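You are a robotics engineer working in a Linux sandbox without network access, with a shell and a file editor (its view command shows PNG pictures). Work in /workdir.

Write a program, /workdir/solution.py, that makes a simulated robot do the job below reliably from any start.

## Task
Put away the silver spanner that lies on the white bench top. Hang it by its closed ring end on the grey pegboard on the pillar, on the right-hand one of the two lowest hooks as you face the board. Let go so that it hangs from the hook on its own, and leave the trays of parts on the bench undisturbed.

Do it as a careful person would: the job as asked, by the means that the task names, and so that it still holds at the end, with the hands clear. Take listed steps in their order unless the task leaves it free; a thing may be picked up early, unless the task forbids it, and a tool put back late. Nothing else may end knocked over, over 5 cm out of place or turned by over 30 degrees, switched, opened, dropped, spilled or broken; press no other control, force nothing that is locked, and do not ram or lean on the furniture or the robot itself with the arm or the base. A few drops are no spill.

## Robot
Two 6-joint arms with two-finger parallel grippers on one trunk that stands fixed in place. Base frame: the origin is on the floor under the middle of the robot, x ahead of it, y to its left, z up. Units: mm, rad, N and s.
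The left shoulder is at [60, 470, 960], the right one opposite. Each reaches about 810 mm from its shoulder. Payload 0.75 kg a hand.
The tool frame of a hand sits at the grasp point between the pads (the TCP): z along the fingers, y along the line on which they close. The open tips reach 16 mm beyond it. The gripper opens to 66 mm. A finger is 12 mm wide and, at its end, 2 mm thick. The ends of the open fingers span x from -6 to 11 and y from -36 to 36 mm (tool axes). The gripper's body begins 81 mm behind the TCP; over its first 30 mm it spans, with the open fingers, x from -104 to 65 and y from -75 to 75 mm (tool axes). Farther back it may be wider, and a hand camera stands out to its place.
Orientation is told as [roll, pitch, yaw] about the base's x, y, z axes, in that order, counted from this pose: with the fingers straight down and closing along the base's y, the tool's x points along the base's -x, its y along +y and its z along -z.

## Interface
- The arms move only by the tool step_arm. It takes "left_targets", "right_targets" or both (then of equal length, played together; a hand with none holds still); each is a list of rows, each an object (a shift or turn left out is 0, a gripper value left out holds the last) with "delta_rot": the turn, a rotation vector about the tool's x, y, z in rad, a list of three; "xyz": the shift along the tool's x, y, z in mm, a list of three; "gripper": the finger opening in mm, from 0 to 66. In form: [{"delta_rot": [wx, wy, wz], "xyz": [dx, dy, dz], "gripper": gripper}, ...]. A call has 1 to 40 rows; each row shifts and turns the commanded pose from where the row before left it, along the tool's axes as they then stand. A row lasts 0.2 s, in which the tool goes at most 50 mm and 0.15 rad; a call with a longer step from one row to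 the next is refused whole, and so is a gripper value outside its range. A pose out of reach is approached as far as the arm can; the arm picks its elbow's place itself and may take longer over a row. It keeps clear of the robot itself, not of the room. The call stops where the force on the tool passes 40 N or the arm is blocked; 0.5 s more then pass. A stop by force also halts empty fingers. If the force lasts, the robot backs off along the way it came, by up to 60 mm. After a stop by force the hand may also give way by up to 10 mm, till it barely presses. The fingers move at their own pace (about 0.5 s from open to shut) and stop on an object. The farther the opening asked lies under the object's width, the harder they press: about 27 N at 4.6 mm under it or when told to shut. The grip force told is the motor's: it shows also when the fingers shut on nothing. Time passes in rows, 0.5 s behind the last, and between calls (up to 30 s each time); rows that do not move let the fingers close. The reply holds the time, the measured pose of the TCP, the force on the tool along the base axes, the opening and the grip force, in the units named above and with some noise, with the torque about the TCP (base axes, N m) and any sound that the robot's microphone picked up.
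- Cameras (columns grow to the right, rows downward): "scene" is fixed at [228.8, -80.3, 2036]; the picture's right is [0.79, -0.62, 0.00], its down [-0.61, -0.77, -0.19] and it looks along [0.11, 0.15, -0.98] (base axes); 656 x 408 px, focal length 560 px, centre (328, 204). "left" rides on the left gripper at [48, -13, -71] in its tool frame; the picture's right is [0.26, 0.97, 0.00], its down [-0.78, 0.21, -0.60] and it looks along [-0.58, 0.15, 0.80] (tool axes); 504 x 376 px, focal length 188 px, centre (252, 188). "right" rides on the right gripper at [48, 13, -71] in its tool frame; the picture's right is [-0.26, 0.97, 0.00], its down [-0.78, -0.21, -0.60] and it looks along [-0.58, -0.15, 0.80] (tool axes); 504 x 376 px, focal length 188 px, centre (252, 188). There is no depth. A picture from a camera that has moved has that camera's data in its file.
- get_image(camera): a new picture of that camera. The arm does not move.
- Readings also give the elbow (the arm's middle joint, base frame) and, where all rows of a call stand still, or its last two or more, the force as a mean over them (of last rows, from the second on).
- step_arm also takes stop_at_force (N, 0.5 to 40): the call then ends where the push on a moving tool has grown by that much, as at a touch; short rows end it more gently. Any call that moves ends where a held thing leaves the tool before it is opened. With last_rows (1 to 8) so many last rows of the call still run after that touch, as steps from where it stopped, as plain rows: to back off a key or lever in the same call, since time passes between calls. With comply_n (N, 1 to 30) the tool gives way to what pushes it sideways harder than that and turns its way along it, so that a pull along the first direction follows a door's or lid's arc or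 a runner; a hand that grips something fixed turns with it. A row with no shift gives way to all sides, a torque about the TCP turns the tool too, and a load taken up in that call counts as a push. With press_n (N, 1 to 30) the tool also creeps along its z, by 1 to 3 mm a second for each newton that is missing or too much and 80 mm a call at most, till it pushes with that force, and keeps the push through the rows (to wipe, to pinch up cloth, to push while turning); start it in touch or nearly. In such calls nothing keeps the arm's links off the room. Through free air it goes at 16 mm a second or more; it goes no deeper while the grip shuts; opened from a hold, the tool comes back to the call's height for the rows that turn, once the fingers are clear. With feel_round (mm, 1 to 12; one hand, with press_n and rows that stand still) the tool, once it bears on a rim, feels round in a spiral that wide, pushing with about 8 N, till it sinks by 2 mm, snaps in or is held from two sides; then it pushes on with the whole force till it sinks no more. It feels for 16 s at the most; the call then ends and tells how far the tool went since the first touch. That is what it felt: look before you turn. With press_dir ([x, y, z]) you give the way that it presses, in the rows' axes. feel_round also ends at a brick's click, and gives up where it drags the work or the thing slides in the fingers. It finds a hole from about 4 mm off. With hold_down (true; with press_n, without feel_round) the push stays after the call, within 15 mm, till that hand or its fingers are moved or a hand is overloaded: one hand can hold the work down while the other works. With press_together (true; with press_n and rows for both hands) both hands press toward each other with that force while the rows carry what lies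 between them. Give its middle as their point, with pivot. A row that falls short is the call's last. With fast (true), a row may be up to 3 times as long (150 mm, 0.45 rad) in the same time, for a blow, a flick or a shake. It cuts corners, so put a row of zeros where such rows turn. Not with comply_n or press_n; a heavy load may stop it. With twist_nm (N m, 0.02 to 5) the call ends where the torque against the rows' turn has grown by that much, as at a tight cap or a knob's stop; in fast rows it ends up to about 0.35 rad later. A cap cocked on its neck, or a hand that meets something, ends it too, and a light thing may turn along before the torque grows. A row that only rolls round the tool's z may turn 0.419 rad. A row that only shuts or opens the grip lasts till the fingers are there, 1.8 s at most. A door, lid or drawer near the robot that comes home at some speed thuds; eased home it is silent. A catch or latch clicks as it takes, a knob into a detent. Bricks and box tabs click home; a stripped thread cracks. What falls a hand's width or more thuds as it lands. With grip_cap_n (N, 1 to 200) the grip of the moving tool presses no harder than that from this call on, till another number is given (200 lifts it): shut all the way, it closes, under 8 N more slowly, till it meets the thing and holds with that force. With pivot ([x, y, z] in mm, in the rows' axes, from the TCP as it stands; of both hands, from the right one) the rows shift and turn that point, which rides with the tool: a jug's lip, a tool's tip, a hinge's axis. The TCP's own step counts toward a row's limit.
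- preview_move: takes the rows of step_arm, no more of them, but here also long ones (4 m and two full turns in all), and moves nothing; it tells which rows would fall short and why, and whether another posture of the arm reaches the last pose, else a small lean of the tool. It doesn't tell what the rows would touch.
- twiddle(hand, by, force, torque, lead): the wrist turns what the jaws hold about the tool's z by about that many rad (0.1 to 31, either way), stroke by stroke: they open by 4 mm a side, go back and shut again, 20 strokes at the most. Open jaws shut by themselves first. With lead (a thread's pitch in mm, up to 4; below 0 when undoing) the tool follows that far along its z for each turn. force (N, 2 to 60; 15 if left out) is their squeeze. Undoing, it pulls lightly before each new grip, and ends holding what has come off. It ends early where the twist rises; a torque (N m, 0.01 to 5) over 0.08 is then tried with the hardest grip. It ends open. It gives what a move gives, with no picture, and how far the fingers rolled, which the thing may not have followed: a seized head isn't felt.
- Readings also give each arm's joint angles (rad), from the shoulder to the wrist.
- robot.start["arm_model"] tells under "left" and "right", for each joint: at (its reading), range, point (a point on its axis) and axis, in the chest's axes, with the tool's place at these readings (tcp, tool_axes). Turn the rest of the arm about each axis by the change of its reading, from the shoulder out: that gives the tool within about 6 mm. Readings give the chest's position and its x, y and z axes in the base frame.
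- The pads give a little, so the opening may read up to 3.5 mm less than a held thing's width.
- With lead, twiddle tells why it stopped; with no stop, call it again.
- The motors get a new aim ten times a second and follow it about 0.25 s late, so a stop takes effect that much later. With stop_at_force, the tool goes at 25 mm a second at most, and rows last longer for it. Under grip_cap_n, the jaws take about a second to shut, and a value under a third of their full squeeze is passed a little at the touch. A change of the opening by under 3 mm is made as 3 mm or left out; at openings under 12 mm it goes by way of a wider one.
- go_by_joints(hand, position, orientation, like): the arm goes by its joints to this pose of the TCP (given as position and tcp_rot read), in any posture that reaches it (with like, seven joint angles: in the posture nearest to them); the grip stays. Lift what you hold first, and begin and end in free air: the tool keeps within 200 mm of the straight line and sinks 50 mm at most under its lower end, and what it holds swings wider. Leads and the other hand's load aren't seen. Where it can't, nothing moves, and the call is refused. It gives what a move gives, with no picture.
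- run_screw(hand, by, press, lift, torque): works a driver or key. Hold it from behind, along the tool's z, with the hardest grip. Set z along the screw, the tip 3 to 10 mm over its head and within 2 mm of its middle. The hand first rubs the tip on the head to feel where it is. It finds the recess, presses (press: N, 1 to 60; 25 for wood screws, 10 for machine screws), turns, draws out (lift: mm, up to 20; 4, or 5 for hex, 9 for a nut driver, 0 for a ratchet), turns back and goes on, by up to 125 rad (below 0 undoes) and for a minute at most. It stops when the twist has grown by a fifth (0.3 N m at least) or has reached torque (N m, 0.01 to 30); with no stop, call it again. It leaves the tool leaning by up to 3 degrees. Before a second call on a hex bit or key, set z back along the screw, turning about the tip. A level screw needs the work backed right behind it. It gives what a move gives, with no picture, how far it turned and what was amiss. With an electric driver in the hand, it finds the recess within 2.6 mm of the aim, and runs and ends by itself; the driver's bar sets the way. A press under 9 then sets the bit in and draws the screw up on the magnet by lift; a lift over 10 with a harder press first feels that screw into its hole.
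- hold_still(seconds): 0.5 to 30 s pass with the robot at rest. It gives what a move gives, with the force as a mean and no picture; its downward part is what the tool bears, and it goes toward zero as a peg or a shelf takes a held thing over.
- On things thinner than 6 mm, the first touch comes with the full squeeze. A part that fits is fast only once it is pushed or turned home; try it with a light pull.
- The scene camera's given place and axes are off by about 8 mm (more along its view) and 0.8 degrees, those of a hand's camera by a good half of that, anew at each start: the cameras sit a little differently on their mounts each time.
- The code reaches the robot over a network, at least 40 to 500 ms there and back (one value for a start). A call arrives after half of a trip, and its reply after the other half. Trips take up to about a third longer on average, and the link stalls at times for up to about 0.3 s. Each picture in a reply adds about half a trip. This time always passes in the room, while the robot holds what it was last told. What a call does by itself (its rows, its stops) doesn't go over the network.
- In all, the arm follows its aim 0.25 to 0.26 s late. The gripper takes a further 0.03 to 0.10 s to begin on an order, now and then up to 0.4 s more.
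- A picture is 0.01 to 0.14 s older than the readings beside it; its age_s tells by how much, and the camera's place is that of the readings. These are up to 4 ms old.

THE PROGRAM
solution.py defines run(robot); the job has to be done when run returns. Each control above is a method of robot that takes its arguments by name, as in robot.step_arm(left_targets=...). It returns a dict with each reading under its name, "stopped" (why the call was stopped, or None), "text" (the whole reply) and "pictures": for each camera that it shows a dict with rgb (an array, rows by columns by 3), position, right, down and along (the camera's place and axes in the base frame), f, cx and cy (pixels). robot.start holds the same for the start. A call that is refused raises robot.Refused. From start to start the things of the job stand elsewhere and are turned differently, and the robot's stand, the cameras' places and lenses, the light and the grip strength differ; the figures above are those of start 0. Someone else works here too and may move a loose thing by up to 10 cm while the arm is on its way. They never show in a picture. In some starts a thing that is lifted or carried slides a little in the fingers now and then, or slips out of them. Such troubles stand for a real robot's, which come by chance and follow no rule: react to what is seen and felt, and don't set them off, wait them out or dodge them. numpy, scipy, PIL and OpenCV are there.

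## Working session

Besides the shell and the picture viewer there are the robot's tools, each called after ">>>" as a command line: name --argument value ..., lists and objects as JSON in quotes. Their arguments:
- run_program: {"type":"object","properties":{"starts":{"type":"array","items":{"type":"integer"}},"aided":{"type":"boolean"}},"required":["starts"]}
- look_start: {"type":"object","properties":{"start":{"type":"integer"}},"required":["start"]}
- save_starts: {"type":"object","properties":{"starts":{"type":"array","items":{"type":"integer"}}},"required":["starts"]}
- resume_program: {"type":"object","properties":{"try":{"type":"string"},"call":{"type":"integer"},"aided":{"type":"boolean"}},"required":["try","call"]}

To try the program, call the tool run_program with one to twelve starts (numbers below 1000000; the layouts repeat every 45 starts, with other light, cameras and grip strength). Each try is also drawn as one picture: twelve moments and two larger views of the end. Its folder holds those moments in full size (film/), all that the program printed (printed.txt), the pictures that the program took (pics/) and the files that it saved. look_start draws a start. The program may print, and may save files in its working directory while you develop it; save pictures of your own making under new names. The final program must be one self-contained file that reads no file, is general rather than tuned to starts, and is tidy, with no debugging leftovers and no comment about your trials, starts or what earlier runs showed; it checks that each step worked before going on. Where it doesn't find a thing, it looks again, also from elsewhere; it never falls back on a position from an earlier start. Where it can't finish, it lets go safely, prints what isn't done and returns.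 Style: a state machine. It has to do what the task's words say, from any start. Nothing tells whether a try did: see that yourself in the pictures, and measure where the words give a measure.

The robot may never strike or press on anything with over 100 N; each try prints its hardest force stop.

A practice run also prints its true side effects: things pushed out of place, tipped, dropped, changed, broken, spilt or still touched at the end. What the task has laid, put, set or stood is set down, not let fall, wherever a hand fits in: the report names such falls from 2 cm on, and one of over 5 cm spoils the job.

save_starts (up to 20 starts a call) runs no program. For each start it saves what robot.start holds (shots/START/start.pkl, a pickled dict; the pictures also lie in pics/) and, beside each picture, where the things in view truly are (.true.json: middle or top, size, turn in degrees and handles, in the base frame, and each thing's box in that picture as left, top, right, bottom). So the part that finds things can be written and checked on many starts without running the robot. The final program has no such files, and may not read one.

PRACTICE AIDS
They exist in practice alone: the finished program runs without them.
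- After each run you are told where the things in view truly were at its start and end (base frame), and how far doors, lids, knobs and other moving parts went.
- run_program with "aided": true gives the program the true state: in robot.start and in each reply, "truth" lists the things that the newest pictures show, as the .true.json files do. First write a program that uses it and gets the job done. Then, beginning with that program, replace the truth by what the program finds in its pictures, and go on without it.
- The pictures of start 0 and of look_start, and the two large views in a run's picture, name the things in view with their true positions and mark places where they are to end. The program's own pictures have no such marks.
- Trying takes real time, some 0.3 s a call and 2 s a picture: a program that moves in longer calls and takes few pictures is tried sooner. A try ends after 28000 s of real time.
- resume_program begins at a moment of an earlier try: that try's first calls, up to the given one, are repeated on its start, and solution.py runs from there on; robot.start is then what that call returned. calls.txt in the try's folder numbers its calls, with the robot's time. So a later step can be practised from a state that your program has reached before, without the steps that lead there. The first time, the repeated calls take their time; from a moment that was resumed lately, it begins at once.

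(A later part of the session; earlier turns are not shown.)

```bash
cd /workdir && cat src/p1_vision.py src/p2_spanner.py src/p3_board.py; cat dev/devlog.py dev/mk.sh dev/brief.py dev/pics.py
```

```text
# ---------------------------------------------------------------- pictures and outlines

def camera_of(picture):
    axes = np.column_stack([picture["right"], picture["down"], picture["along"]])
    return Pose(picture["position"], Rotation.from_matrix(axes).as_matrix())


class View:
    """A picture with the pose of its camera (axes: right, down, along)."""

    def __init__(self, picture, camera=None):
        self.rgb = picture["rgb"]
        self.f, self.centre = picture["f"], np.array([picture["cx"], picture["cy"]])
        self.camera = camera or camera_of(picture)
        self.fields = {}

    def pixels(self, points, camera=None):
        camera = camera or self.camera
        local = (points - camera.p) @ camera.R
        return self.centre + self.f * local[..., :2] / np.maximum(local[..., 2:], 1.0)

    def rays(self, pixels, camera=None):
        local = (pixels - self.centre) / self.f
        return np.column_stack([local, np.ones(len(local))]) @ (camera or self.camera).R.T

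    def shows(self, points, margin=3):
        at = self.pixels(points)
        return np.all((at > margin) & (at < 2 * self.centre - margin), axis=-1)

    def brightness(self, points, camera=None):
        at = np.moveaxis(self.pixels(points, camera) - 0.5, -1, 0)[::-1]
        return ndimage.map_coordinates(self.rgb.mean(axis=2) + 5, at, order=1, mode="nearest")

    def flattened(self, plane, u, v):
        """The picture as it lies on a plane, sampled at these x and y of the plane."""
        points = plane @ np.stack([*np.meshgrid(u, v), np.zeros((len(v), len(u)))], axis=-1)
        at = (self.pixels(points) - 0.5).astype(np.float32)
        image = cv2.remap(self.rgb, at[..., 0], at[..., 1], cv2.INTER_CUBIC, borderMode=cv2.BORDER_REPLICATE)
        return image, self.shows(points)

    def match(self, outline, blur, camera=None):
        """For each piece of an outline, how well the picture has an edge along it (-1 to 1)."""
        if blur not in self.fields:
            self.fields[blur] = edge_field(self.rgb, blur)
        a, b = self.pixels(outline[0], camera), self.pixels(outline[1], camera)
        at = np.moveaxis((a + b) / 2 - 0.5, -1, 0)[::-1]
        c, s = (ndimage.map_coordinates(part, at, order=1) for part in self.fields[blur])
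        twice = 2 * np.arctan2(b[..., 1] - a[..., 1], b[..., 0] - a[..., 0])
        return -(c * np.cos(twice) + s * np.sin(twice))


def edge_field(rgb, blur):
    """Direction of the edges, as cosine and sine of twice the gradient's angle.

    Scaled by the contrast round about, since chrome may be lighter or darker than its background.
    """
    image = cv2.GaussianBlur(np.sqrt(rgb.astype(np.float32) + 10), (0, 0), 0.6)
    gx, gy = cv2.Scharr(image, -1, 1, 0) / 32, cv2.Scharr(image, -1, 0, 1) / 32
    xx, yy, xy = (cv2.GaussianBlur((a * b).mean(axis=2), (0, 0), blur) for a, b in ((gx, gx), (gy, gy), (gx, gy)))
    scale = 0.5 * (xx + yy) + 0.5 * cv2.GaussianBlur(xx + yy, (0, 0), 2.5 * blur + 1) + 0.004
    return 0.75 * (xx - yy) / scale, 1.5 * xy / scale


def pieces(*lines, step=2.0):
    """Cut polylines into short pieces: an array of their starts and one of their ends."""
    starts, ends = [], []
    for line in map(np.array, lines):
        way = np.r_[0, np.cumsum(np.linalg.norm(np.diff(line, axis=0), axis=1))]
        even = np.linspace(0, way[-1], max(2, round(way[-1] / step) + 1))
        points = np.column_stack([np.interp(even, way, part) for part in line.T])
        starts.append(points[:-1])
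        ends.append(points[1:])
    return np.array([np.vstack(starts), np.vstack(ends)])


def arc(x, radius, begin=0, end=360):
    angle = np.linspace(begin, end, 73) * DEG
    return np.column_stack([x + radius * np.cos(angle), radius * np.sin(angle), 0 * angle])


def climb(score, start, steps):
    """The nearest maximum of a score, and its value."""
    simplex = np.vstack([start, start + np.diag(steps)])
    best = minimize(lambda x: -score(x), start, method="Nelder-Mead",
                    options={"initial_simplex": simplex, "xatol": 0.03, "fatol": 1e-4, "maxfev": 90 * len(start)})
    return best.x, -best.fun


# The ends of the open fingers as the hand's camera sees them, in the tool frame.
FINGER_END = np.array([[-11.4, 35.7, -18], [-0.35, 33, 16.6], [9.4, 33.3, 16.6], [13.8, 45.3, -7]])
FINGER_EDGES = pieces(FINGER_END, FINGER_END * [1, -1, 1], step=1.5)


def true_mount(view, mount):
    """Where a hand's camera sits in the tool frame, by where it sees the open fingers."""
    def score(shift, blur):
        return view.match(FINGER_EDGES, blur, mount.shifted(shift)).mean()

    shift = max(map(np.array, itertools.product(range(-12, 13, 2), range(-12, 13, 2), (-6.0, 0.0, 6.0))),
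                key=lambda shift: score(shift, 2.0))
    for blur in (2.0, 0.8):
        shift, _ = climb(lambda shift: score(shift, blur), shift, np.full(3, blur))
    return mount.shifted(shift)


# ---------------------------------------------------------------- the spanner

# Its frame: origin in the middle, x from the ring to the open end, z along the ring's bore.
RING = np.array([-76.7, 0, 0])
BORE_RADIUS, HALF_HEIGHT = 7.3, 4.1
SHAFT_SIDE = np.array([[-65, 6.9, 0], [-55, 5.9, 0], [-25, 5.7, 0], [5, 5.9, 0], [35, 6.7, 0], [47, 7.5, 0], [58, 9, 0]])
SHAFT = pieces(SHAFT_SIDE, SHAFT_SIDE * [1, -1, 1], step=3.0)
RIM, BORE = pieces(arc(RING[0], 10.2), step=1.5), pieces(arc(RING[0], BORE_RADIUS), step=1.5)
HEAD = pieces(arc(72, 14.4, 40, 320), [[81, 6.6, 0], *arc(73, 6.6, 90, 270), [81, -6.6, 0]])
BEYOND_ENDS = pieces(*([[96 * end, side, 0], [150 * end, side, 0]] for end in (1, -1) for side in (6, -6)), step=3.0)

Fit = namedtuple("Fit", "pose score shaft ring head")


def ring_outline(eye):
    """The ring's edges that show from a place in the spanner's frame."""
    face = np.sign(eye[2]) * HALF_HEIGHT * Z
    rim, bore = (RIM - face).mean(axis=0), (BORE - face).mean(axis=0)
    outside = np.sum((eye - rim) * (rim - RING) * [1, 1, 0], axis=1) > 0
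    mouth = bore + (eye - bore) * 2 * HALF_HEIGHT / (abs(eye[2]) + HALF_HEIGHT)
    inside = np.linalg.norm(mouth - face - RING, axis=1) < BORE_RADIUS
    return np.concatenate([RIM + face, BORE + face, RIM[:, outside] - face, BORE[:, inside] - face], axis=1)


def spanner_outline(view, pose):
    """The spanner's edges that a view shows, and for each of shaft, ring and head their weights."""
    eye = pose.inverse() @ view.camera.p
    parts = [SHAFT, ring_outline(eye), HEAD + 2 * np.sign(eye[2]) * Z]
    outline = np.concatenate(parts, axis=1)
    weights = block_diag(*(np.full(part.shape[1], 1 / part.shape[1]) for part in parts))
    return outline, weights * view.shows(pose @ outline[0], margin=5)


def fit_spanner(view, guess, depth, tilts, trust=(1, 1, 1)):
    """Refine a pose. It may stray by about `depth` along the line of sight and `tilts` about its x and y."""
    axes = frame(guess.p - view.camera.p, guess.R[:, 0])

    def pose(x):
        return Pose(guess.p + axes @ (x[:3] * [1, 1, 3]), guess.R @ turn(x[3:] / [20, 40, 70]))

    def score(x):
        stray = (3 * x[2] / depth) ** 2 + np.sum((x[3:5] / [20, 40] / tilts) ** 2)
        return view.match(pose(x) @ outline, blur) @ shares - 0.006 * stray

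    x = np.zeros(6)
    for blur in (2.4, 1.3, 0.8):
        outline, weights = spanner_outline(view, pose(x))
        shares = trust @ weights / max(np.sum(trust @ weights), 0.5)
        x, _ = climb(score, x, np.full(6, 0.8 * blur))
    matches = view.match(pose(x) @ outline, blur)
    return Fit(pose(x), matches @ shares, *(weights @ matches / np.maximum(weights.sum(axis=1), 0.5)))


def lying_guesses(view, middle, span, grain, count):
    """The level poses within `span` of a point, and as high, that look most like the spanner."""
    axis = np.arange(-span - 90, span + 90, grain)
    image, shown = view.flattened(Pose(middle + 2 * Z), axis, axis)
    field = [part * shown for part in edge_field(image, 1.0)]
    parts = [SHAFT, RIM, BORE, HEAD, BEYOND_ENDS]
    outline = np.concatenate(parts, axis=1)
    weights = np.concatenate([np.full(part.shape[1], share / part.shape[1])
                              for part, share in zip(parts, (0.4, 0.15, 0.15, 0.3, -0.3))])
    half = int(152 / grain) + 1
    best, best_heading = np.full(shown.shape, -1.0), np.zeros(shown.shape)
    for heading in np.arange(0, 360, 2.5) * DEG:
        a, b = (outline @ turn(Z * heading).T)[..., :2]
        column, row = np.round((a + b) / 2 / grain + half).astype(int).T
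        twice = 2 * np.arctan2(*(b - a).T[::-1])
        score = np.zeros(shown.shape)
        for part, sign in zip(field, (np.cos(twice), np.sin(twice))):
            kernel = np.zeros((2 * half + 1, 2 * half + 1), np.float32)
            np.add.at(kernel, (row, column), -sign * weights)
            score += cv2.filter2D(part, -1, kernel, borderType=cv2.BORDER_CONSTANT)
        best_heading[score > best] = heading
        best = np.maximum(best, score)
    within = np.abs(axis) <= span
    rows, columns = np.nonzero((best == ndimage.maximum_filter(best, int(30 / grain))) & within & within[:, None])
    return [Pose(middle + [axis[columns[i]], axis[rows[i]], 0], turn(Z * best_heading[rows[i], columns[i]]))
            for i in np.argsort(-best[rows, columns])[:count]]


def fit_lying(view, guess):
    """Refine the pose of a spanner that lies flat."""
    fit = fit_spanner(view, guess, 6, (2 * DEG, 1.5 * DEG))
    return fit._replace(pose=Pose(fit.pose.p, frame(Z, fit.pose.R[:, 0])))


def find_lying(view, middle, span, grain, count):
    """Fits of the spanner lying round about a point, the best first.

    All its parts have to show, and the ground should be alike on both its sides, unlike at an edge.
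    """
    def judged(fit):
        left, right = (view.brightness(fit.pose @ (np.outer(range(-55, 50, 5), X) + side * Y)) for side in (14, -14))
        alike = np.mean(np.abs(np.log(left / right)) < 0.4)
        return fit._replace(score=(2 * fit.score + min(fit.shaft, fit.ring, fit.head)) / 3 * (0.6 + 0.4 * alike))

    fits = [max((judged(fit_lying(view, guess @ Pose([0, 0, 0], turn(Z * end)))) for end in (0, np.pi)),
                key=lambda fit: fit.score) for guess in lying_guesses(view, middle, span, grain, count)]
    return sorted(fits, key=lambda fit: -fit.score)


def follow_lying(view, guess):
    """Fit the lying spanner again, within a finger's width of where it was seen."""
    outline, weights = spanner_outline(view, guess)
    near = [guess @ Pose([x, y, 0]) for x in range(-12, 13, 3) for y in range(-12, 13)]
    return fit_lying(view, max(near, key=lambda pose: view.match(pose @ outline, 1.3) @ weights.sum(axis=0)))


def find_held(view, guess, span, pivot=None):
    """Fit the spanner in the air: first its ring, within `span` of the guess, and from that the rest.

    If the camera's own hand holds it, the fingers hide much, but the shaft runs through the `pivot` between them.
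    """
    ring = guess @ RING
    distance = norm(ring - view.camera.p)
    across = np.arange(-span, span + 0.1, distance / 110)
    along = np.arange(-span, span + 0.1, distance / 22)
    grid = np.stack(np.meshgrid(across, across, along, indexing="ij"), axis=-1)
    grid[..., :2] *= 1 + grid[..., 2:] / distance
    shifts = grid @ frame(ring - view.camera.p, guess.R[:, 0]).T
    face = (guess @ ring_outline(guess.inverse() @ view.camera.p))[:, :RIM.shape[1] + BORE.shape[1]:2]
    scores = np.array([view.match(face[:, None, None] + layer[:, :, None], 1.3).mean(axis=-1) for layer in shifts])
    peaks = scores == ndimage.maximum_filter(scores, 5)
    fits = []
    for shift in shifts[peaks][np.argsort(-scores[peaks])[:3]]:
        pose = guess.shifted(shift)
        if pivot is None:
            outline, weights = spanner_outline(view, pose)
            poses = [swung(pose, pitch * DEG, yaw * DEG) for pitch in range(-30, 31, 3) for yaw in range(-8, 9)]
            pose = max(poses, key=lambda pose: view.match(pose @ outline, 1.3) @ weights.sum(axis=0))
            fits.append(fit_spanner(view, pose, 15, (5 * DEG, 15 * DEG)))
        else:
            fit = fit_spanner(view, through(pose, pivot), 15, (3 * DEG, 1.5 * DEG), trust=(0.4, 1, 0.1))
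            fits.append(fit._replace(pose=through(fit.pose, pivot)))
    return max(fits, key=lambda fit: fit.score)


def swung(pose, pitch, yaw=0.0):
    """The spanner turned about its ring."""
    return pose @ Pose(RING, turn([0, pitch, yaw])) @ Pose(-RING)


def through(pose, point):
    """The spanner pitched about its ring so that its shaft runs level with a point."""
    x, _, z = pose.inverse() @ point - RING
    return swung(pose, -np.arctan2(z, x))
# ---------------------------------------------------------------- the pegboard

# Its frame has the base's axes and lies in its face, at the hole in its lower right corner.
PITCH = 25.0


def dark_spots(rgb):
    """Pixels at the middles of small spots that are darker than all round them."""
    grey = np.log(cv2.cvtColor(rgb, cv2.COLOR_RGB2GRAY).astype(np.float32) + 8)
    strength = 0
    for size in (1.2, 2.0, 3.2):
        soft = cv2.GaussianBlur(grey, (0, 0), size)
        xx, yy, xy = (cv2.Sobel(soft, -1, i, j) / 4 for i, j in ((2, 0), (0, 2), (1, 1)))
        strength = np.maximum(strength, size ** 2 * np.sqrt(np.maximum(xx * yy - xy ** 2, 0)) * (xx > 0))
    s = cv2.GaussianBlur(strength, (0, 0), 1.0)
    soft = cv2.GaussianBlur(grey, (0, 0), 0.8)
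    rings = (np.abs(np.hypot(*np.mgrid[-r:r + 1, -r:r + 1]) - r) < 0.6 for r in (3, 5, 8, 12))
    apart = np.max([cv2.erode(soft, ring.astype(np.uint8)) for ring in rings], axis=0) > soft + 0.12
    v, u = np.add(np.nonzero(((s == ndimage.maximum_filter(s, 7)) & (s > 0.05) & apart)[3:-3, 3:-3]), 3)

    def peak(before, after):
        return (after - before) / (2 * (2 * s[v, u] - after - before) + 1e-9)

    return np.column_stack([u + peak(s[v, u - 1], s[v, u + 1]), v + peak(s[v - 1, u], s[v + 1, u])]) + 0.5


def match_holes(view, spots, camera, slack, reach=np.inf):
    """The spots that lie within `slack` mm of a hole, among other such spots, and those holes."""
    rays = view.rays(spots, camera)
    hits = camera.p - rays * camera.p[0] / np.maximum(rays[:, :1], 0.05)
    holes = np.round(hits / PITCH) * PITCH
    near = (np.linalg.norm(hits - holes, axis=1) < slack) & (np.linalg.norm(holes, axis=1) < reach)
    spots, holes = spots[near], holes[near]
    company = cKDTree(np.unique(holes, axis=0)).query_ball_point(holes, 1.5 * PITCH, return_length=True) >= 4
    return spots[company], holes[company]


def fit_holes(view, spots, guess, stages):
    """The camera's pose before the board and the holes that it sees, or None if they are too few."""
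    camera = guess
    for slack, reach in stages:
        seen, holes = match_holes(view, spots, camera, slack, reach)
        if len(holes) < 8:
            return None

        def misses(x):
            moved = camera.nudged(x, 200)
            return np.r_[(view.pixels(holes, moved) - seen).ravel(), moved.gap(guess, 10)[3:]]

        camera = camera.nudged(least_squares(misses, np.zeros(6), loss="soft_l1", f_scale=0.5).x, 200)
    return camera, holes


def find_holes(view, least):
    """As fit_holes, with at least so many holes, from the camera's rough axes alone.

    The frame then lies at any one of the holes.
    """
    spots = dark_spots(view.rgb)
    rays = view.rays(spots)
    ahead = rays[:, 0] > 0.25 * np.linalg.norm(rays, axis=1)
    spots, slopes = spots[ahead], rays[ahead] / rays[ahead, :1]
    if len(spots) < least:
        return None
    tree = cKDTree(slopes)
    step = np.median(tree.query(slopes, 5)[0][:, 1:], axis=1)
    square = np.array(list(itertools.product([0], (-1, 0, 1), (-1, 0, 1))))
    uneven = tree.query(slopes[:, None] + step[:, None, None] * square)[0].max(axis=1) / step
    stages = [(7, 40), (6, 60), (5, 90), (4, 140), (4, 220), (3, 400), (3, 600)]
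    fits = [fit_holes(view, spots, Pose(-slopes[i] * PITCH / step[i], view.camera.R), stages)
            for i in np.argsort(uneven)[:4]]
    return max((fit for fit in fits if fit and len(fit[1]) >= least), key=lambda fit: len(fit[1]), default=None)


def on_plain_ground(view, camera, holes):
    """Those of the holes that have an even surface all round, unlike spots at the board's edge."""
    around = holes[:, None] + np.array(list(itertools.product([0], (-7, 7), (-7, 7))))
    grey = view.brightness(around, camera)
    return holes[grey.max(axis=1) < 1.3 * grey.min(axis=1)]


def hole_range(holes):
    """Lowest and highest y and z of the columns and rows that have several holes."""
    holes = np.unique(holes, axis=0)
    filled = [[line for line in set(part) if np.sum(part == line) >= 4] or [0.0] for part in holes.T]
    return np.array([min(lines) for lines in filled]), np.array([max(lines) for lines in filled])


# A hook's wire from the hole that holds it: down the board, out along the rod, and up the tip.
HOOK = np.array([[-4.0, 0, 0], [-5, 0, -20], [-82, 0, -15], [-92, 0, 3]])
HOOK_AXIS = pieces(HOOK[:2], HOOK[1:3], HOOK[2:], step=3.0)
WIRE_RADIUS = 2.5


def off_wire(point):
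    """How far a point, given from a hook's root, is from the middle of its wire."""
    return float(np.linalg.norm(pieces(HOOK, step=0.5)[0] - point, axis=1).min())


def hook_score(views, root, blur=0.8):
    """How well the sides of a hook's wire show, with its root at this pose."""
    axis = root @ HOOK_AXIS
    total = weight = 0
    for view in views:
        sight = axis[0] - view.camera.p
        across = np.cross(axis[1] - axis[0], sight)
        length = np.linalg.norm(across, axis=1)
        seen = length / np.sum(sight ** 2, axis=1) * view.shows(axis[0])
        for side in (WIRE_RADIUS, -WIRE_RADIUS):
            total += view.match(axis + side * across / length[:, None], blur) @ seen
            weight += seen.sum()
    return total / (weight + 0.02)


def find_hook(views, holes):
    """The root of the rightmost hook in the lowest row of hooks, or None."""
    _, (_, width, height) = hole_range(holes)
    roots = np.array(list(itertools.product([0], np.arange(0, width + 1, PITCH), np.arange(0, height + 1, PITCH))))
    scores = np.array([hook_score(views, Pose(root)) for root in roots])
    hooks = roots[scores > max(0.25, 0.55 * scores.max())]
    return min(hooks, key=lambda root: (root[2], root[1]), default=None)


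# ---- development only
import pickle, time
np.set_printoptions(linewidth=200,suppress=True,precision=2)
LOG=[]; TEXT=[]; THINGS={}; TAG=['']; CLOCK=[0]
def note(*a): TEXT.append(f'[{CLOCK[0]:.0f}] '+' '.join(str(np.round(x,2)) if isinstance(x,(float,np.ndarray)) else str(x) for x in a))
def savelog():
    pickle.dump(LOG,open('log.pkl','wb')); open('log.txt','w').write('\n'.join(TEXT)+'\n')
class Spy:
    def __init__(s,robot):
        s._r=robot; s.start=robot.start; s.Refused=robot.Refused; s._t(robot.start)
    def _t(s,r):
        s.last=r
        if 't' in r: CLOCK[0]=r['t']
        for t in r.get('truth',[]) or []: THINGS[t['name']]=t
        return r
    def __getattr__(s,n): return lambda **k: s._t(getattr(s._r,n)(**k))
_follow=Arm.follow
def _f(self,path,learn=True):
    try: _follow(self,path,learn)
    finally:
        g=self.forward(path[-1])
        note('  mv',self.hand[0],len(path),g.p.round(),'err',(self.pose.p-g.p).round(1),(turn_vector(self.pose.R@g.R.T)/DEG).round(1),'q',self.q.round(2),'lag',((self.q-self.aim)*1000).round(),'F',self.force.round(),'w',self.width)
Arm.follow=_f
_look=Arm.look
def _l(self):
    v=_look(self); r=self.robot.last
    sp=[t for t in r.get('truth',[]) or [] if t['name']=='spanner']
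    LOG.append(dict(tag=TAG[0],hand=self.hand,pic=r['pictures'][self.hand],q=self.q,offsets=self.offsets,tool=(self.pose.p,self.pose.R),cam=(v.camera.p,v.camera.R),width=self.width,sp=sp[0] if sp else None,load=self.load and (self.load.p,self.load.R),t=CLOCK[0]))
    note('look',len(LOG)-1,self.hand,TAG[0],*([sp[0]['centre'],sp[0]['yaw'],sp[0].get('tilt')] if sp else []))
    return v
Arm.look=_l
def _wrap(cls,name,fmt):
    f=getattr(cls,name)
    def g(self,*a,**k):
        if fmt is None: TAG[0]=name; note('==',name); SEQ.append(name)
        r=f(self,*a,**k)
        if fmt: note('  ',name,*fmt(self,r,*a))
        return r
    g.__name__=name; setattr(cls,name,g)
def _wrapf(name,fmt):
    f=globals()[name]
    def g(*a,**k):
        r=f(*a,**k); note('  ',name,*fmt(r,*a)); return r
    globals()[name]=g
SEQ=[]
def _fit(f):
    if LOG: LOG[-1].setdefault('fits',[]).append((f.pose.p,f.pose.R,f.score))
    return [f.pose.p.round(1),round(float(np.degrees(np.arctan2(f.pose.R[1,0],f.pose.R[0,0])))),np.array(f[1:])]
for n in 'find_board find_hook find_spanner slide_to_edge lower_on_rod pick_up pull_closer hand_over go_to_hook thread let_go check_hanging recover give_up'.split(): _wrap(Job,n,None)
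_wrap(Job,'see_ring',lambda s,r:['stage',s.stage,'err',(r-THREADING[s.stage][0]).round(1),'aside',norm(np.cross(r-THREADING[s.stage][0],UP_TIP)),'wire',off_wire(r),'inhand',(s.left.load@RING).round(1),s.left.load.R[:,0],'drift',(s.hook@HOOK[3]-s.room.corner-[0,75,225]-HOOK[3]).round(1)])
_wrap(Job,'see_inset',lambda s,r,v:[r])
_wrap(Job,'plan_touch',lambda s,r,a,c:[r[0],r[2]])
_wrap(Room,'sight_board',lambda s,r,a:[r,s.corner,a.offsets/DEG,len(s.sightings[-1].holes) if r else 0])
_wrap(Arm,'settle',lambda s,r:[s.hand,s.q])
_wrap(Arm,'grip',lambda s,r,w:[s.hand,w,s.width])
_wrapf('find_hook',lambda r,v,h:[r,r is not None and hook_score(v,Pose(r))])
_wrapf('find_lying',lambda r,*a:[x for f in r[:3] for x in _fit(f)+['|']])
_wrapf('follow_lying',lambda r,*a:_fit(r))
_wrapf('find_held',lambda r,v,g,*a:_fit(r)+['ring off',(r.pose@RING-g@RING).round(1),'ang',r.pose.angle_to(g)/DEG])
_print=print
def print(*a): _print(*a); note('PRINT',*a)
def run(robot):
    try: Job(Spy(robot)).run()
    finally: _print(' '.join(s[:9] for s in SEQ),f't={CLOCK[0]:.0f}'); savelog()
#!/bin/bash
cd /workdir; cat src/p[0-9]*.py dev/devlog.py "$@" > solution.py; python3 -c "import ast;ast.parse(open('solution.py').read())"
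import sys,re,glob
for d in sorted(sum((glob.glob(f'runs/{a}*') for a in sys.argv[1:]),[])):
    try: lines=open(d+'/log.txt').read().split('\n')
    except FileNotFoundError: continue
    s=int(d.split('start')[1]); out=[]; sp=None; last=None; worst=0; wire=0; tries=0
    for l in lines:
        m=re.search(r'look \d+ right \w+ \[([^\]]*)\] (\S+)',l)
        if m: sp=(list(map(float,m[1].split(','))),float(m[2]))
        if 'see_inset' in l: out.append(f"in{float(l.split()[-1]):.0f}"+(f"({sp[0][0]:.0f},{sp[1]:.0f}°)" if sp else ''))
        if '== pull' in l: out.append('PULL')
        m=re.search(r'grip (\w)\w+ 0 ([\d.]+)',l)
        if m: out.append(m[1]+m[2])
        m=re.search(r'stage (\d+) err \[([^\]]*)\] aside ([\d.]+) wire ([\d.]+) inhand \[([^\]]*)\]',l)
        if m:
            st=int(m[1]); v=list(map(float,m[5].split()))
            if last is None or abs(v[0]-last[0])>1.5 or abs(v[2]-last[2])>2: out.append(f'h{st}:{v[0]:.0f},{v[2]:.0f}'); last=v
            if st==3: out.append(f'a{float(m[3]):.1f}')
            if st>=4: out.append(f'{float(m[3] if st==4 else m[4]):.1f}')
        if 'PRINT' in l: out.append('['+l.split('PRINT')[1].strip().replace('Trouble in ','!')[:70]+']')
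    print(d[5:],*out)
exec(open('dev/lib.py').read())
run=sys.argv[1]; Lg=log(run); cols=int(sys.argv[2]); zoom=float(sys.argv[3])
idx=[i for a in sys.argv[4:] for i in (range(*map(int,a.split(':'))) if ':' in a else [int(a)])] or range(len(Lg))
sheet([draw(View(Lg[i]['pic']),[],zoom=zoom,g=.8,text=f"{i} {Lg[i]['hand']} {Lg[i]['tag']}") for i in idx if i<len(Lg)],cols)
```

```bash
cd /workdir && python3 dev/brief.py 038; ls runs | tail -20; ls runs/038_start9 runs/038_start9/pics
```

```text
038_start18 in119(584,142°) PULL in80(537,145°) r12.9 in48(506,-176°) r13.3 in16(474,180°) r12.6 l11.6 h0:42,11 a0.6 2.9 3.8 1.0 1.2 1.1 3.8 3.3 2.6 3.1 [The spanner hangs on the hook.]
038_start20 in131(640,134°) r13.2 in57(563,-166°) r12.7 in19(525,-179°) r14.6 l10.1 h0:42,15 a1.1 0.9 2.0 1.2 0.7 1.5 2.5 3.2 1.7 3.0 [The spanner hangs on the hook.]
038_start21 in32(533,99°) r12.5 in43(551,180°) r13.1 in20(527,179°) r13.4 [!hand_over: the spanner is not to be seen in the right hand.] r13.4 [!hand_over: the left arm was stopped in row 14 (left hand): the force ] r13.4 [!hand_over: the right arm was stopped in row 19 (right hand): the arm ] r12.2 [!hand_over: the spanner is not to be seen in the right hand.] r3.8 [!hand_over: the spanner is not to be seen in the right hand.] r3.5 [!hand_over: the left arm was stopped in row 7 (left hand): the force o] r3.5 [!hand_over: the spanner is not to be seen in the right hand.] r3.5 [!give_up: the right arm was stopped in row 28 (right hand): the force ] r3.2 [!give_up: the right arm was stopped in row 9 (right hand): the force o] r3.2 [!give_up: the right arm was stopped in row 7 (right hand): the force o] r3.2 [!give_up: the right arm was stopped in row 7 (right hand): the force o] r3.2 [!give_up: the right arm was stopped in row 8 (right hand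): the force o] r3.2 [!give_up: the right arm was stopped in row 7 (right hand): the force o] r3.2 [!give_up: the right arm was stopped in row 8 (right hand): the force o] [Not done: the spanner is not seen to hang on the hook.]
038_start29 in196(691,68°) PULL in95(591,68°) r13.3 in55(564,176°) r12.9 in24(527,-178°) r16.8 l11.7 h0:40,17 a2.5 a2.1 a2.0 1.7 2.2 2.2 1.4 1.2 2.5 3.7 h11:40,19 4.5 2.7 [The spanner hangs on the hook.]
038_start3 in150(651,57°) r12.5 in48(555,176°) r13.0 in21(527,-178°) r15.4 l9.9 h0:42,15 a2.5 a3.7 a3.5 h3:43,12 a4.3 a5.4 a0.6 4.4 3.2 2.2 2.1 1.2 1.8 2.7 2.9 3.8 [The spanner hangs on the hook.]
038_start5 in210(655,85°) PULL in110(553,84°) r13.0 in39(497,180°) r13.0 in21(476,-178°) r15.8 l10.4 h0:40,12 a0.1 0.9 2.2 1.5 2.0 8.7 [!thread: the ring has caught on the hook.] l9.4 [The spanner hangs on the hook.]
038_start8 in114(614,116°) r12.8 in45(552,-168°) r13.3 in19(522,-180°) r15.4 l11.9 h0:37,16 a2.1 a3.0 a1.1 1.7 1.7 2.0 3.2 0.9 2.2 0.8 1.9 1.6 [The spanner hangs on the hook.]
038_start9 in95(602,-113°) r12.8 in55(562,-178°) r12.8 in20(525,-178°) r15.1 [!pick_up: the right arm was stopped in row 8 (right hand): the held th] r0.0 [!find_spanner: the spanner is not to be seen.] [!find_spanner: the spanner is not to be seen.] [!find_spanner: the spanner is not to be seen.] [!find_spanner: the spanner is not to be seen.] [!find_spanner: the spanner is not to be seen.] [!find_spanner: the spanner is not to be seen.] [!find_spanner: the spanner is not to be seen.] [Not done: the spanner is not seen to hang on the hook.]
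031_start10
032_start10
033_start1
033_start3
033_start6
033_start7
033_start9
034_start10
035_start10
036_start10
037_start10
037_start7
038_start18
038_start20
038_start21
038_start29
038_start3
038_start5
038_start8
038_start9
runs/038_start9:
calls.txt
film
film.png
log.pkl
log.txt
pics
printed.txt
solution.py

runs/038_start9/pics:
000_left.json
000_left.png
000_right.json
000_right.png
000_scene.json
000_scene.png
009_right.json
009_right.png
011_right.json
011_right.png
014_right.json
014_right.png
020_left.json
020_left.png
023_left.json
023_left.png
026_left.json
026_left.png
030_right.json
030_right.png
033_right.json
033_right.png
037_right.json
037_right.png
039_right.json
039_right.png
049_right.json
049_right.png
060_right.json
060_right.png
064_right.json
064_right.png
066_right.json
066_right.png
077_right.json
077_right.png
087_right.json
087_right.png
091_right.json
091_right.png
093_right.json
093_right.png
095_right.json
095_right.png
106_right.json
106_right.png
108_right.json
108_right.png
111_right.json
111_right.png
113_right.json
113_right.png
116_right.json
116_right.png
118_right.json
118_right.png
121_right.json
121_right.png
124_right.json
124_right.png
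127_right.json
127_right.png
129_right.json
129_right.png
132_right.json
132_right.png
134_right.json
134_right.png
137_right.json
137_right.png
140_right.json
140_right.png
142_right.json
142_right.png
145_right.json
145_right.png
147_right.json
147_right.png
150_right.json
150_right.png
152_right.json
152_right.png
155_right.json
155_right.png
157_right.json
157_right.png
161_right.json
161_right.png
163_right.json
163_right.png
165_right.json
165_right.png
168_right.json
168_right.png
170_right.json
170_right.png
172_right.json
172_right.png
176_right.json
176_right.png
178_right.json
178_right.png
180_right.json
180_right.png
183_right.json
183_right.png
185_right.json
185_right.png
189_right.json
189_right.png
191_right.json
191_right.png
194_right.json
194_right.png
197_right.json
197_right.png
199_right.json
199_right.png
201_right.json
201_right.png
203_right.json
203_right.png
207_right.json
207_right.png
209_right.json
209_right.png
212_right.json
212_right.png
214_right.json
214_right.png
217_right.json
217_right.png
219_right.json
219_right.png
221_right.json
221_right.png
225_right.json
225_right.png
227_right.json
227_right.png
```

```bash
cd /workdir && grep -n -A40 "== pick_up" runs/038_start9/log.txt | cut -c1-260 | head -60; sed -n 86,106p runs/038_start9/calls.txt | cut -c1-300
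```

```text
95:[170] == pick_up
96-[170]    plan_touch 0.0 [0.23 0.4  1.68 0.   1.09 0.16]
97-[174]    grip right 52 51.7
98-[177]   mv r 6 [ 482. -370.  867.] err [0.8 2.2 1.9] [ 0.1 -0.4  0.1] q [0.23 0.39 1.68 0.   1.09 0.16] lag [-1. 45. -5.  2.  3.  0.] F [18.  4. -3.] w 51.7
99-[177] look 16 right pick_up [525.0, -370.0, 803.0] -178.0 2
100-[177]    follow_lying [ 525.8 -369.1  801.9] -179 [0.64 0.61 0.52 0.78]
101-[180]   mv r 7 [ 487. -370.  830.] err [-1.6  1.1 -1.4] [-0.1  0.2  0.5] q [0.23 0.47 1.69 0.   1.   0.17] lag [ 2.  6. -1.  1.  2. -5.] F [5. 2. 6.] w 51.7
102-[180] look 17 right pick_up [525.0, -370.0, 803.0] -178.0 2
103-[180]    follow_lying [ 526.5 -369.6  800.4] -179 [0.62 0.69 0.49 0.67]
104-[184]   mv r 9 [ 487. -370.  803.] err [-0.3 -1.4  1.7] [ 0.  -0.2 -0.1] q [0.22 0.52 1.71 0.   0.94 0.17] lag [-1.  0.  4.  0.  1. -5.] F [2. 2. 5.] w 51.7
105-[184] look 18 right pick_up [525.0, -370.0, 803.0] -178.0 2
106-[184]    follow_lying [ 526.8 -369.5  800.5] -179 [0.64 0.73 0.53 0.65]
107-[186]    grip right 0 15.1
108-[189]   mv r 7 [ 486. -372.  833.] err [-1.1  0.1 -1.7] [-0.1  0.1 -0. ] q [0.22 0.47 1.69 0.   1.01 0.17] lag [ 0. 46. 11. -1. -4. -3.] F [ -1.  -1. -10.] w 15.1
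109-[193]    settle right [ 0.22  0.34  1.64 -0.    1.2   0.17]
110-[193]   mv r 7 [ 479. -373.  901.] err [ 0.6 -0.8  2.2] [-0.1 -0.  -0. ] q [ 0.22  0.34  1.64 -0.    1.2   0.17] lag [ 0.  3.  0. -2.  0.  1.] F [0. 0. 5.] w 0.0
111-[193] PRINT Trouble in pick_up: the right arm was stopped in row 8 (right hand): the held thing left the tool; the commanded pose is now the measured one.
112-[193] == recover
113-[195]    grip right 0 0.0
114-[197]    grip right 48 47.8
115-[197] == find_spanner
116-[199]    grip right 66 65.8
117-[201]   mv r 5 [ 515. -388.  951.] err [ 0.8  1.  -0.3] [-0.1  0.2  0.1] q [0.15 0.53 1.17 0.06 1.66 0.08] lag [ 4. 13.  2. -1.  2.  1.] F [-24.  -3.  -6.] w 65.8
118-[201] look 19 right find_spanner [642.0, -604.0, 12.0] -164.0 90
119-[201]    find_lying [ 649.7 -276.1  806.2] -159 [0.18 0.87 0.12 0.17] | [ 618.  -286.5  795.7] 21 [0.16 0.94 0.08 0.08] |
120-[207]   mv r 10 [ 505. -273. 1062.] err [-0.5 -1.9  2.8] [ 0.1 -0.2 -0. ] q [ 0.4   0.18  1.36  0.02  1.26 -0.08] lag [-5. 41. -2.  3.  4. -2.] F [20.  7.  8.] w 65.8
121-[207] look 20 right find_spanner [642.0, -604.0, 12.0] -164.0 90
122-[207]    find_lying [ 906.  -267.1  806.9] 90 [0.24 0.68 0.23 0.27] | [ 906.3 -234.2  803.2] 99 [0.21 0.62 0.17 0.44] | [ 774.8 -235.8  801.8] -90 [0.21 0.58 0.22 0.42] |
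123-[212]   mv r 7 [ 535. -414. 1085.] err [-2.2  0.9  0.6] [-0.   0.2 -0.4] q [ 0.11  0.29  1.11  0.01  1.59 -0.06] lag [6. 5. 8. 1. 5. 4.] F [-22.  -2. -13.] w 65.8
124-[212] look 21 right find_spanner [642.0, -604.0, 12.0] -164.0 90
125-[212]    find_lying [ 897.  -486.4  809.8] 96 [0.27 0.86 0.2  0.43] | [ 757.6 -660.8  789.7] -71 [0.2  0.64 0.28 0.24] | [ 768.4 -474.6  809.9] -91 [0.18 0.68 0.22 0.19] |
126-[218]   mv r 10 [ 552. -219. 1032.] err [-0.2 -1.1  1.7] [ 0.1  0.1 -0. ] q [ 0.46  0.31  1.32  0.03  0.99 -0.08] lag [-7.  3. -3.  3. 11. -5.] F [3. 2. 8.] w 65.8
127-[218] look 22 right find_spanner [642.0, -604.0, 12.0] -164.0 90
128-[218]    find_lying [ 953.9 -347.2  802.1] -41 [0.22 0.58 0.29 0.3 ] | [ 770.9 -238.4  803. ] -89 [0.2  0.55 0.24 0.38] | [529.8 121.5 806.7] 81 [ 0.18  0.59 -0.03  0.03] |
129-[227]   mv r 23 [  74. -154. 1175.] err [-0.9 -2.   2.3] [ 1.2 -0.2 -0.1] q [ 1.52 -0.23  1.43  0.01  1.75 -0.08] lag [ -2.  20.  10.  -3. -10.  -1.] F [ 2. 14. 10.] w 65.8
130-[227] look 23 right find_spanner [642.0, -604.0, 12.0] -164.0 90
131-[227]    find_lying [ 280.7 -163.6  902.7] 177 [0.21 0.44 0.35 0.07] | [344.6  32.6 896.1] 11 [0.19 0.62 0.27 0.22] | [ 294.  -131.1  898. ] -159 [0.15 0.49 0.16 0.21] |
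132-[237]   mv r 31 [ 564. -549. 1062.] err [ 1.3 -1.5 -5.5] [ 0.4  0.2 -0.5] q [-0.17  0.28  1.24  0.02  1.28 -0.07] lag [ 2.  6. 16.  2. -2. -0.] F [-17.   4.  -6.] w 65.8
133-[237] look 24 right find_spanner [642.0, -604.0, 12.0] -164.0 90
134-[237]    find_lying [ 900.7 -736.3  800.1] -92 [0.47 0.82 0.34 0.44] | [ 895.9 -734.   803.8] -92 [0.47 0.82 0.34 0.44] | [ 776.1 -262.5  804.4] 91 [0.23 0.62 0.28 0.37] |
135-[247]   mv r 28 [  74. -334. 1175.] err [-1.1 -4.7  4.9] [ 1.1 -0.   0.3] q [ 1.42 -0.77  1.78  0.04  1.95 -0.17] lag [-6.  6.  1.  1. -4. -5.] F [ 3.  6. 12.] w 65.8
86 212.2 s step_arm
87 212.7 s get_image
88 218.4 s step_arm
89 218.8 s get_image
90 227.0 s step_arm
91 227.4 s get_image
92 237.1 s step_arm
93 237.6 s get_image
94 246.8 s step_arm
95 247.2 s get_image
96 251.0 s step_arm
97 256.6 s step_arm
98 257.0 s get_image
99 261.9 s step_arm
100 262.4 s get_image
101 267.8 s step_arm
102 268.2 s get_image
103 276.4 s step_arm
104 276.8 s get_image
105 286.3 s step_arm
106 286.8 s get_image
```

```bash
cd /workdir && grep -n -A50 "== pick_up" runs/038_start21/log.txt | cut -c1-260 | head -80; cat dev/lib.py
```

```text
98:[157] == pick_up
99-[157]    plan_touch 0.02 [ 0.41  0.47  1.56 -0.01  1.14  0.42]
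100-[161]    grip right 52 51.8
101-[163]   mv r 5 [ 476. -280.  868.] err [-1.7 -0.8 -0.4] [ 0.2  0.3 -0.5] q [ 0.41  0.46  1.57 -0.    1.14  0.42] lag [-3. 34. 10.  2. -1. -2.] F [15.  5. -4.] w 51.8
102-[163] look 16 right pick_up [527.0, -285.0, 803.0] 179.0 2
103-[163]    follow_lying [ 524.5 -276.9  802.8] -180 [0.67 0.77 0.56 0.69]
104-[165]   mv r 7 [ 485. -277.  831.] err [0.  1.6 0.3] [0.  0.2 0.2] q [ 0.41  0.56  1.54 -0.    1.07  0.43] lag [ 0.  3. 15.  4.  4. -3.] F [-12.  -6.   3.] w 51.8
105-[165] look 17 right pick_up [527.0, -285.0, 803.0] 179.0 2
106-[165]    follow_lying [ 526.2 -277.3  800.7] -180 [0.68 0.83 0.52 0.71]
107-[168]   mv r 10 [ 487. -278.  803.] err [3.  0.5 0.6] [ 0.1 -0.4 -0.1] q [ 0.4   0.61  1.55 -0.01  1.    0.43] lag [ 5.  7. -1.  2.  3.  6.] F [3. 2. 5.] w 51.8
108-[168] look 18 right pick_up [527.0, -285.0, 803.0] 179.0 2
109-[168]    follow_lying [ 526.8 -277.3  800.4] -180 [0.65 0.79 0.51 0.64]
110-[170]    grip right 0 13.4
111-[173]   mv r 7 [ 490. -278.  833.] err [-0.4 -1.  -4.8] [-0.6  0.5  0. ] q [ 0.4   0.57  1.52 -0.01  1.08  0.42] lag [ 5. 48. 10. -4.  2.  3.] F [-1.  0. -9.] w 13.4
112-[175]   mv r 7 [ 478. -284.  899.] err [-0.2  0.4  0.2] [ 0.  -0.1  0.1] q [ 0.41  0.43  1.51 -0.01  1.24  0.42] lag [ 6. 47. 12. -4. -1.  3.] F [ -1.  -1. -10.] w 13.4
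113-[175] == hand_over
114-[177]    grip left 48 48.0
115-[180]   mv l 14 [  63.   74. 1198.] err [-1.5 -0.3  2.4] [-0.3 -0.1 -0.6] q [ 1.89 -0.45  2.24 -1.95  0.68 -1.14] lag [-1. 22.  0.  6.  3. -3.] F [ -4. -12.   3.] w 48.0
116-[185]   mv r 16 [ 515. -242.  888.] err [0.3 3.6 5.4] [ 0.5 -0.3 -0.1] q [0.42 0.32 1.83 0.24 0.45 0.84] lag [ 3. 39.  1. -6.  7.  8.] F [16.  7. -4.] w 13.4
117-[195]   mv r 45 [  87.    9. 1134.] err [1.2 0.9 2.1] [ 0.3 -0.7 -0.2] q [ 1.26  0.08  2.16 -0.66 -1.16  0.53] lag [-1. 39. -7. -3. 11.  3.] F [ 5. 13. -4.] w 13.4
118-[195] look 19 left hand_over [87.0, 5.0, 1177.0] 106.0 102
119-[195]    find_held [  91.1   -8.1 1183.4] 107 [0.43 0.59 0.41 0.28] ring off [  3.8 -21.4   5.1] ang 10.82
120-[195]    find_held [ 110.6  -84.3 1173.2] 117 [0.45 0.57 0.47 0.31] ring off [ 16.3 -68.7   5.1] ang 12.86
121-[200]   mv l 17 [  97.  -47. 1194.] err [ 0.5 -0.8 -0.3] [0.3 0.1 0. ] q [ 1.67 -0.    1.97 -2.55  0.77 -0.55] lag [ 4.  4. 11. 12. -6. -8.] F [ 2. 13. -1.] w 48.0
122-[200] look 20 left hand_over [87.0, 4.0, 1177.0] 106.0 102
123-[200]    find_held [ 102.9  -58.9 1185.5] 109 [0.26 0.35 0.09 0.34] ring off [-1.4  3.1  5.6] ang 18.13
124-[200]    find_held [ 131.3 -104.7 1142.3] -82 [0.28 0.39 0.2  0.26] ring off [ 14.3   3.  -31.7] ang 18.19
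125-[200] PRINT Trouble in hand_over: the spanner is not to be seen in the right hand.
126-[200] == recover
127-[203]    grip right 0 13.4
128-[205]   mv l 9 [  72.   25. 1174.] err [ 1.1 -1.7 -4.7] [ 0.5 -0.4  0.1] q [ 1.79 -0.18  2.25 -2.48  0.92 -0.58] lag [-6. 31.  2. -8. -5. 10.] F [ -1. -14.  -0.] w 48.0
129-[205] == hand_over
130-[207]    grip left 48 48.0
131-[210]   mv l 8 [ 113.   74. 1198.] err [-0.6  1.7  1.1] [ 0.1 -0.  -0.2] q [ 1.81 -0.42  2.18 -1.79  0.77 -0.79] lag [-4. 24. 13. -2. -1.  1.] F [ 1. -4. -8.] w 48.0
132-[213]   mv r 11 [  92.   91. 1156.] err [-0.4  1.  -0.5] [-0.1  0.1 -0. ] q [ 1.38  0.34  1.84 -0.36 -1.18  0.91] lag [ 2.  7.  5. -5. 13.  3.] F [ -2. -15.   1.] w 13.4
133-[213] look 21 left hand_over [113.0, 87.0, 1190.0] 161.0 114
134-[213]    find_held [ 146.1   22.6 1185. ] -175 [0.29 0.28 0.28 0.33] ring off [ 0.8 33.  19.6] ang 10.03
135-[213]    find_held [ 116.2  -52.5 1130.3] 146 [0.35 0.36 0.38 0.29] ring off [-18.7 -78.4 -52.4] ang 21.6
136-[217]    settle left [ 1.64 -0.21  1.86 -1.18  0.51 -1.4 ]
137-[217]   mv l 16 [ 121.  -28. 1167.] err [ 2.  26.5 18.9] [-4.2 -1.9  2.2] q [ 1.64 -0.21  1.86 -1.18  0.51 -1.4 ] lag [0. 0. 0. 0. 0. 0.] F [ 1. -7.  7.] w 48.6
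138-[217] PRINT Trouble in hand_over: the left arm was stopped in row 14 (left hand): the force on the tool passed its limit at 40 N (the readings are from after the stop) (hand on the other arm); the commanded pose is now the measured one.
139-[217] == recover
140-[219]    grip right 0 13.4
141-[221]   mv l 9 [  91.   69. 1208.] err [1.9 3.9 2.7] [ 0.  -0.1  0.3] q [ 1.8  -0.44  1.98 -1.14  0.7  -1.45] lag [ -4.  12.   3.   6.   5. -13.] F [  2. -13.   3.] w 48.3
142-[221] == hand_over
143-[223]    grip left 48 48.3
144-[227]   mv l 13 [ 212.  166. 1251.] err [-2.9  0.5  3.3] [-0.5 -0.2 -0.4] q [ 1.69 -0.5   1.95 -1.37  1.19 -0.68] lag [ 15.   8.  11.   8.   8. -12.] F [ 0. -4. -7.] w 48.0
145-[229]   mv l 7 [ 113.   74. 1198.] err [-2.5  2.4  6.3] [-0.9  0.3 -0.1] q [ 1.89 -0.36  2.03 -1.52  0.97 -0.52] lag [ 11. -10.  -5.  10.  14. -12.] F [0. 1. 6.] w 48.0
146-[234]    settle right [ 1.34  0.41  1.73 -0.85 -0.94  1.66]
147-[234]   mv r 18 [  79.  135. 1026.] err [-13.6 -10.   55.2] [ 12.2 -11.7   1.2] q [ 1.34  0.41  1.73 -0.85 -0.94  1.66] lag [  2.  -0.  -1.  -5.  -6. -29.] F [-3. -5.  6.] w 12.2
148-[234] PRINT Trouble in hand_over: the right arm was stopped in row 19 (right hand): the arm was blocked; the commanded pose is now the measured one.
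import pickle,json,glob,time,sys
for _f in sorted(glob.glob('/workdir/src/p[0-9]*.py')): exec(compile(open(_f).read(),_f,'exec'))
np.set_printoptions(suppress=True,precision=2,linewidth=200)
def start(s): return pickle.load(open(f'/workdir/shots/{s}/start.pkl','rb'))
def truth(s): return json.load(open(f'/workdir/shots/{s}/pics/000_scene.true.json'))['things']
def log(run): return pickle.load(open(f'/workdir/runs/{run}/log.pkl','rb'))
def draw(view,outlines,centre=None,size=None,zoom=3,camera=None,g=.7,text='',px=()):
    im=(255*(view.rgb[:,:,::-1]/255.)**g).astype(np.uint8)
    if centre is None: centre=view.centre; size=2*view.centre
    size=np.broadcast_to(size,2)
    o=np.array(centre)-size/2
    M=np.array([[zoom,0,-zoom*(o[0]-.5)-.5],[0,zoom,-zoom*(o[1]-.5)-.5]])
    im=cv2.warpAffine(im,M,tuple((size*zoom).astype(int)),flags=cv2.INTER_CUBIC)
    for k,ol in enumerate(outlines):
        pts=(ol[0]+ol[1])/2 if ol.ndim==3 else ol
        for q in (view.pixels(pts,camera)-o)*zoom:
            if np.abs(q).max()<5000: cv2.circle(im,(int(q[0]),int(q[1])),1 if zoom>1.5 or ol.ndim==2 else 0,[(0,0,255),(0,255,255),(255,128,0)][k%3],-1)
    for q in px:
        q=(q-o)*zoom; cv2.circle(im,(int(q[0]),int(q[1])),3,(0,255,0),1)
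    cv2.putText(im,text,(3,14),0,.45,(255,0,255),1)
    return im
def sheet(ims,cols,out='/workdir/v/m.png'):
    H=max(i.shape[0] for i in ims);W=max(i.shape[1] for i in ims)
    ims=[np.pad(i,((0,H-i.shape[0]),(0,W-i.shape[1]),(0,0))) for i in ims]
    while len(ims)%cols: ims.append(np.zeros((H,W,3),np.uint8))
    cv2.imwrite(out,np.vstack([np.hstack(ims[i:i+cols]) for i in range(0,len(ims),cols)]))
```

```bash
cd /workdir && python3 dev/pics.py 038_start21 2 1.8 16 18 19 20 && cp v/m.png v/a.png && python3 dev/pics.py 038_start9 2 1.8 15 16 17 18
```

```text
(no output)
```

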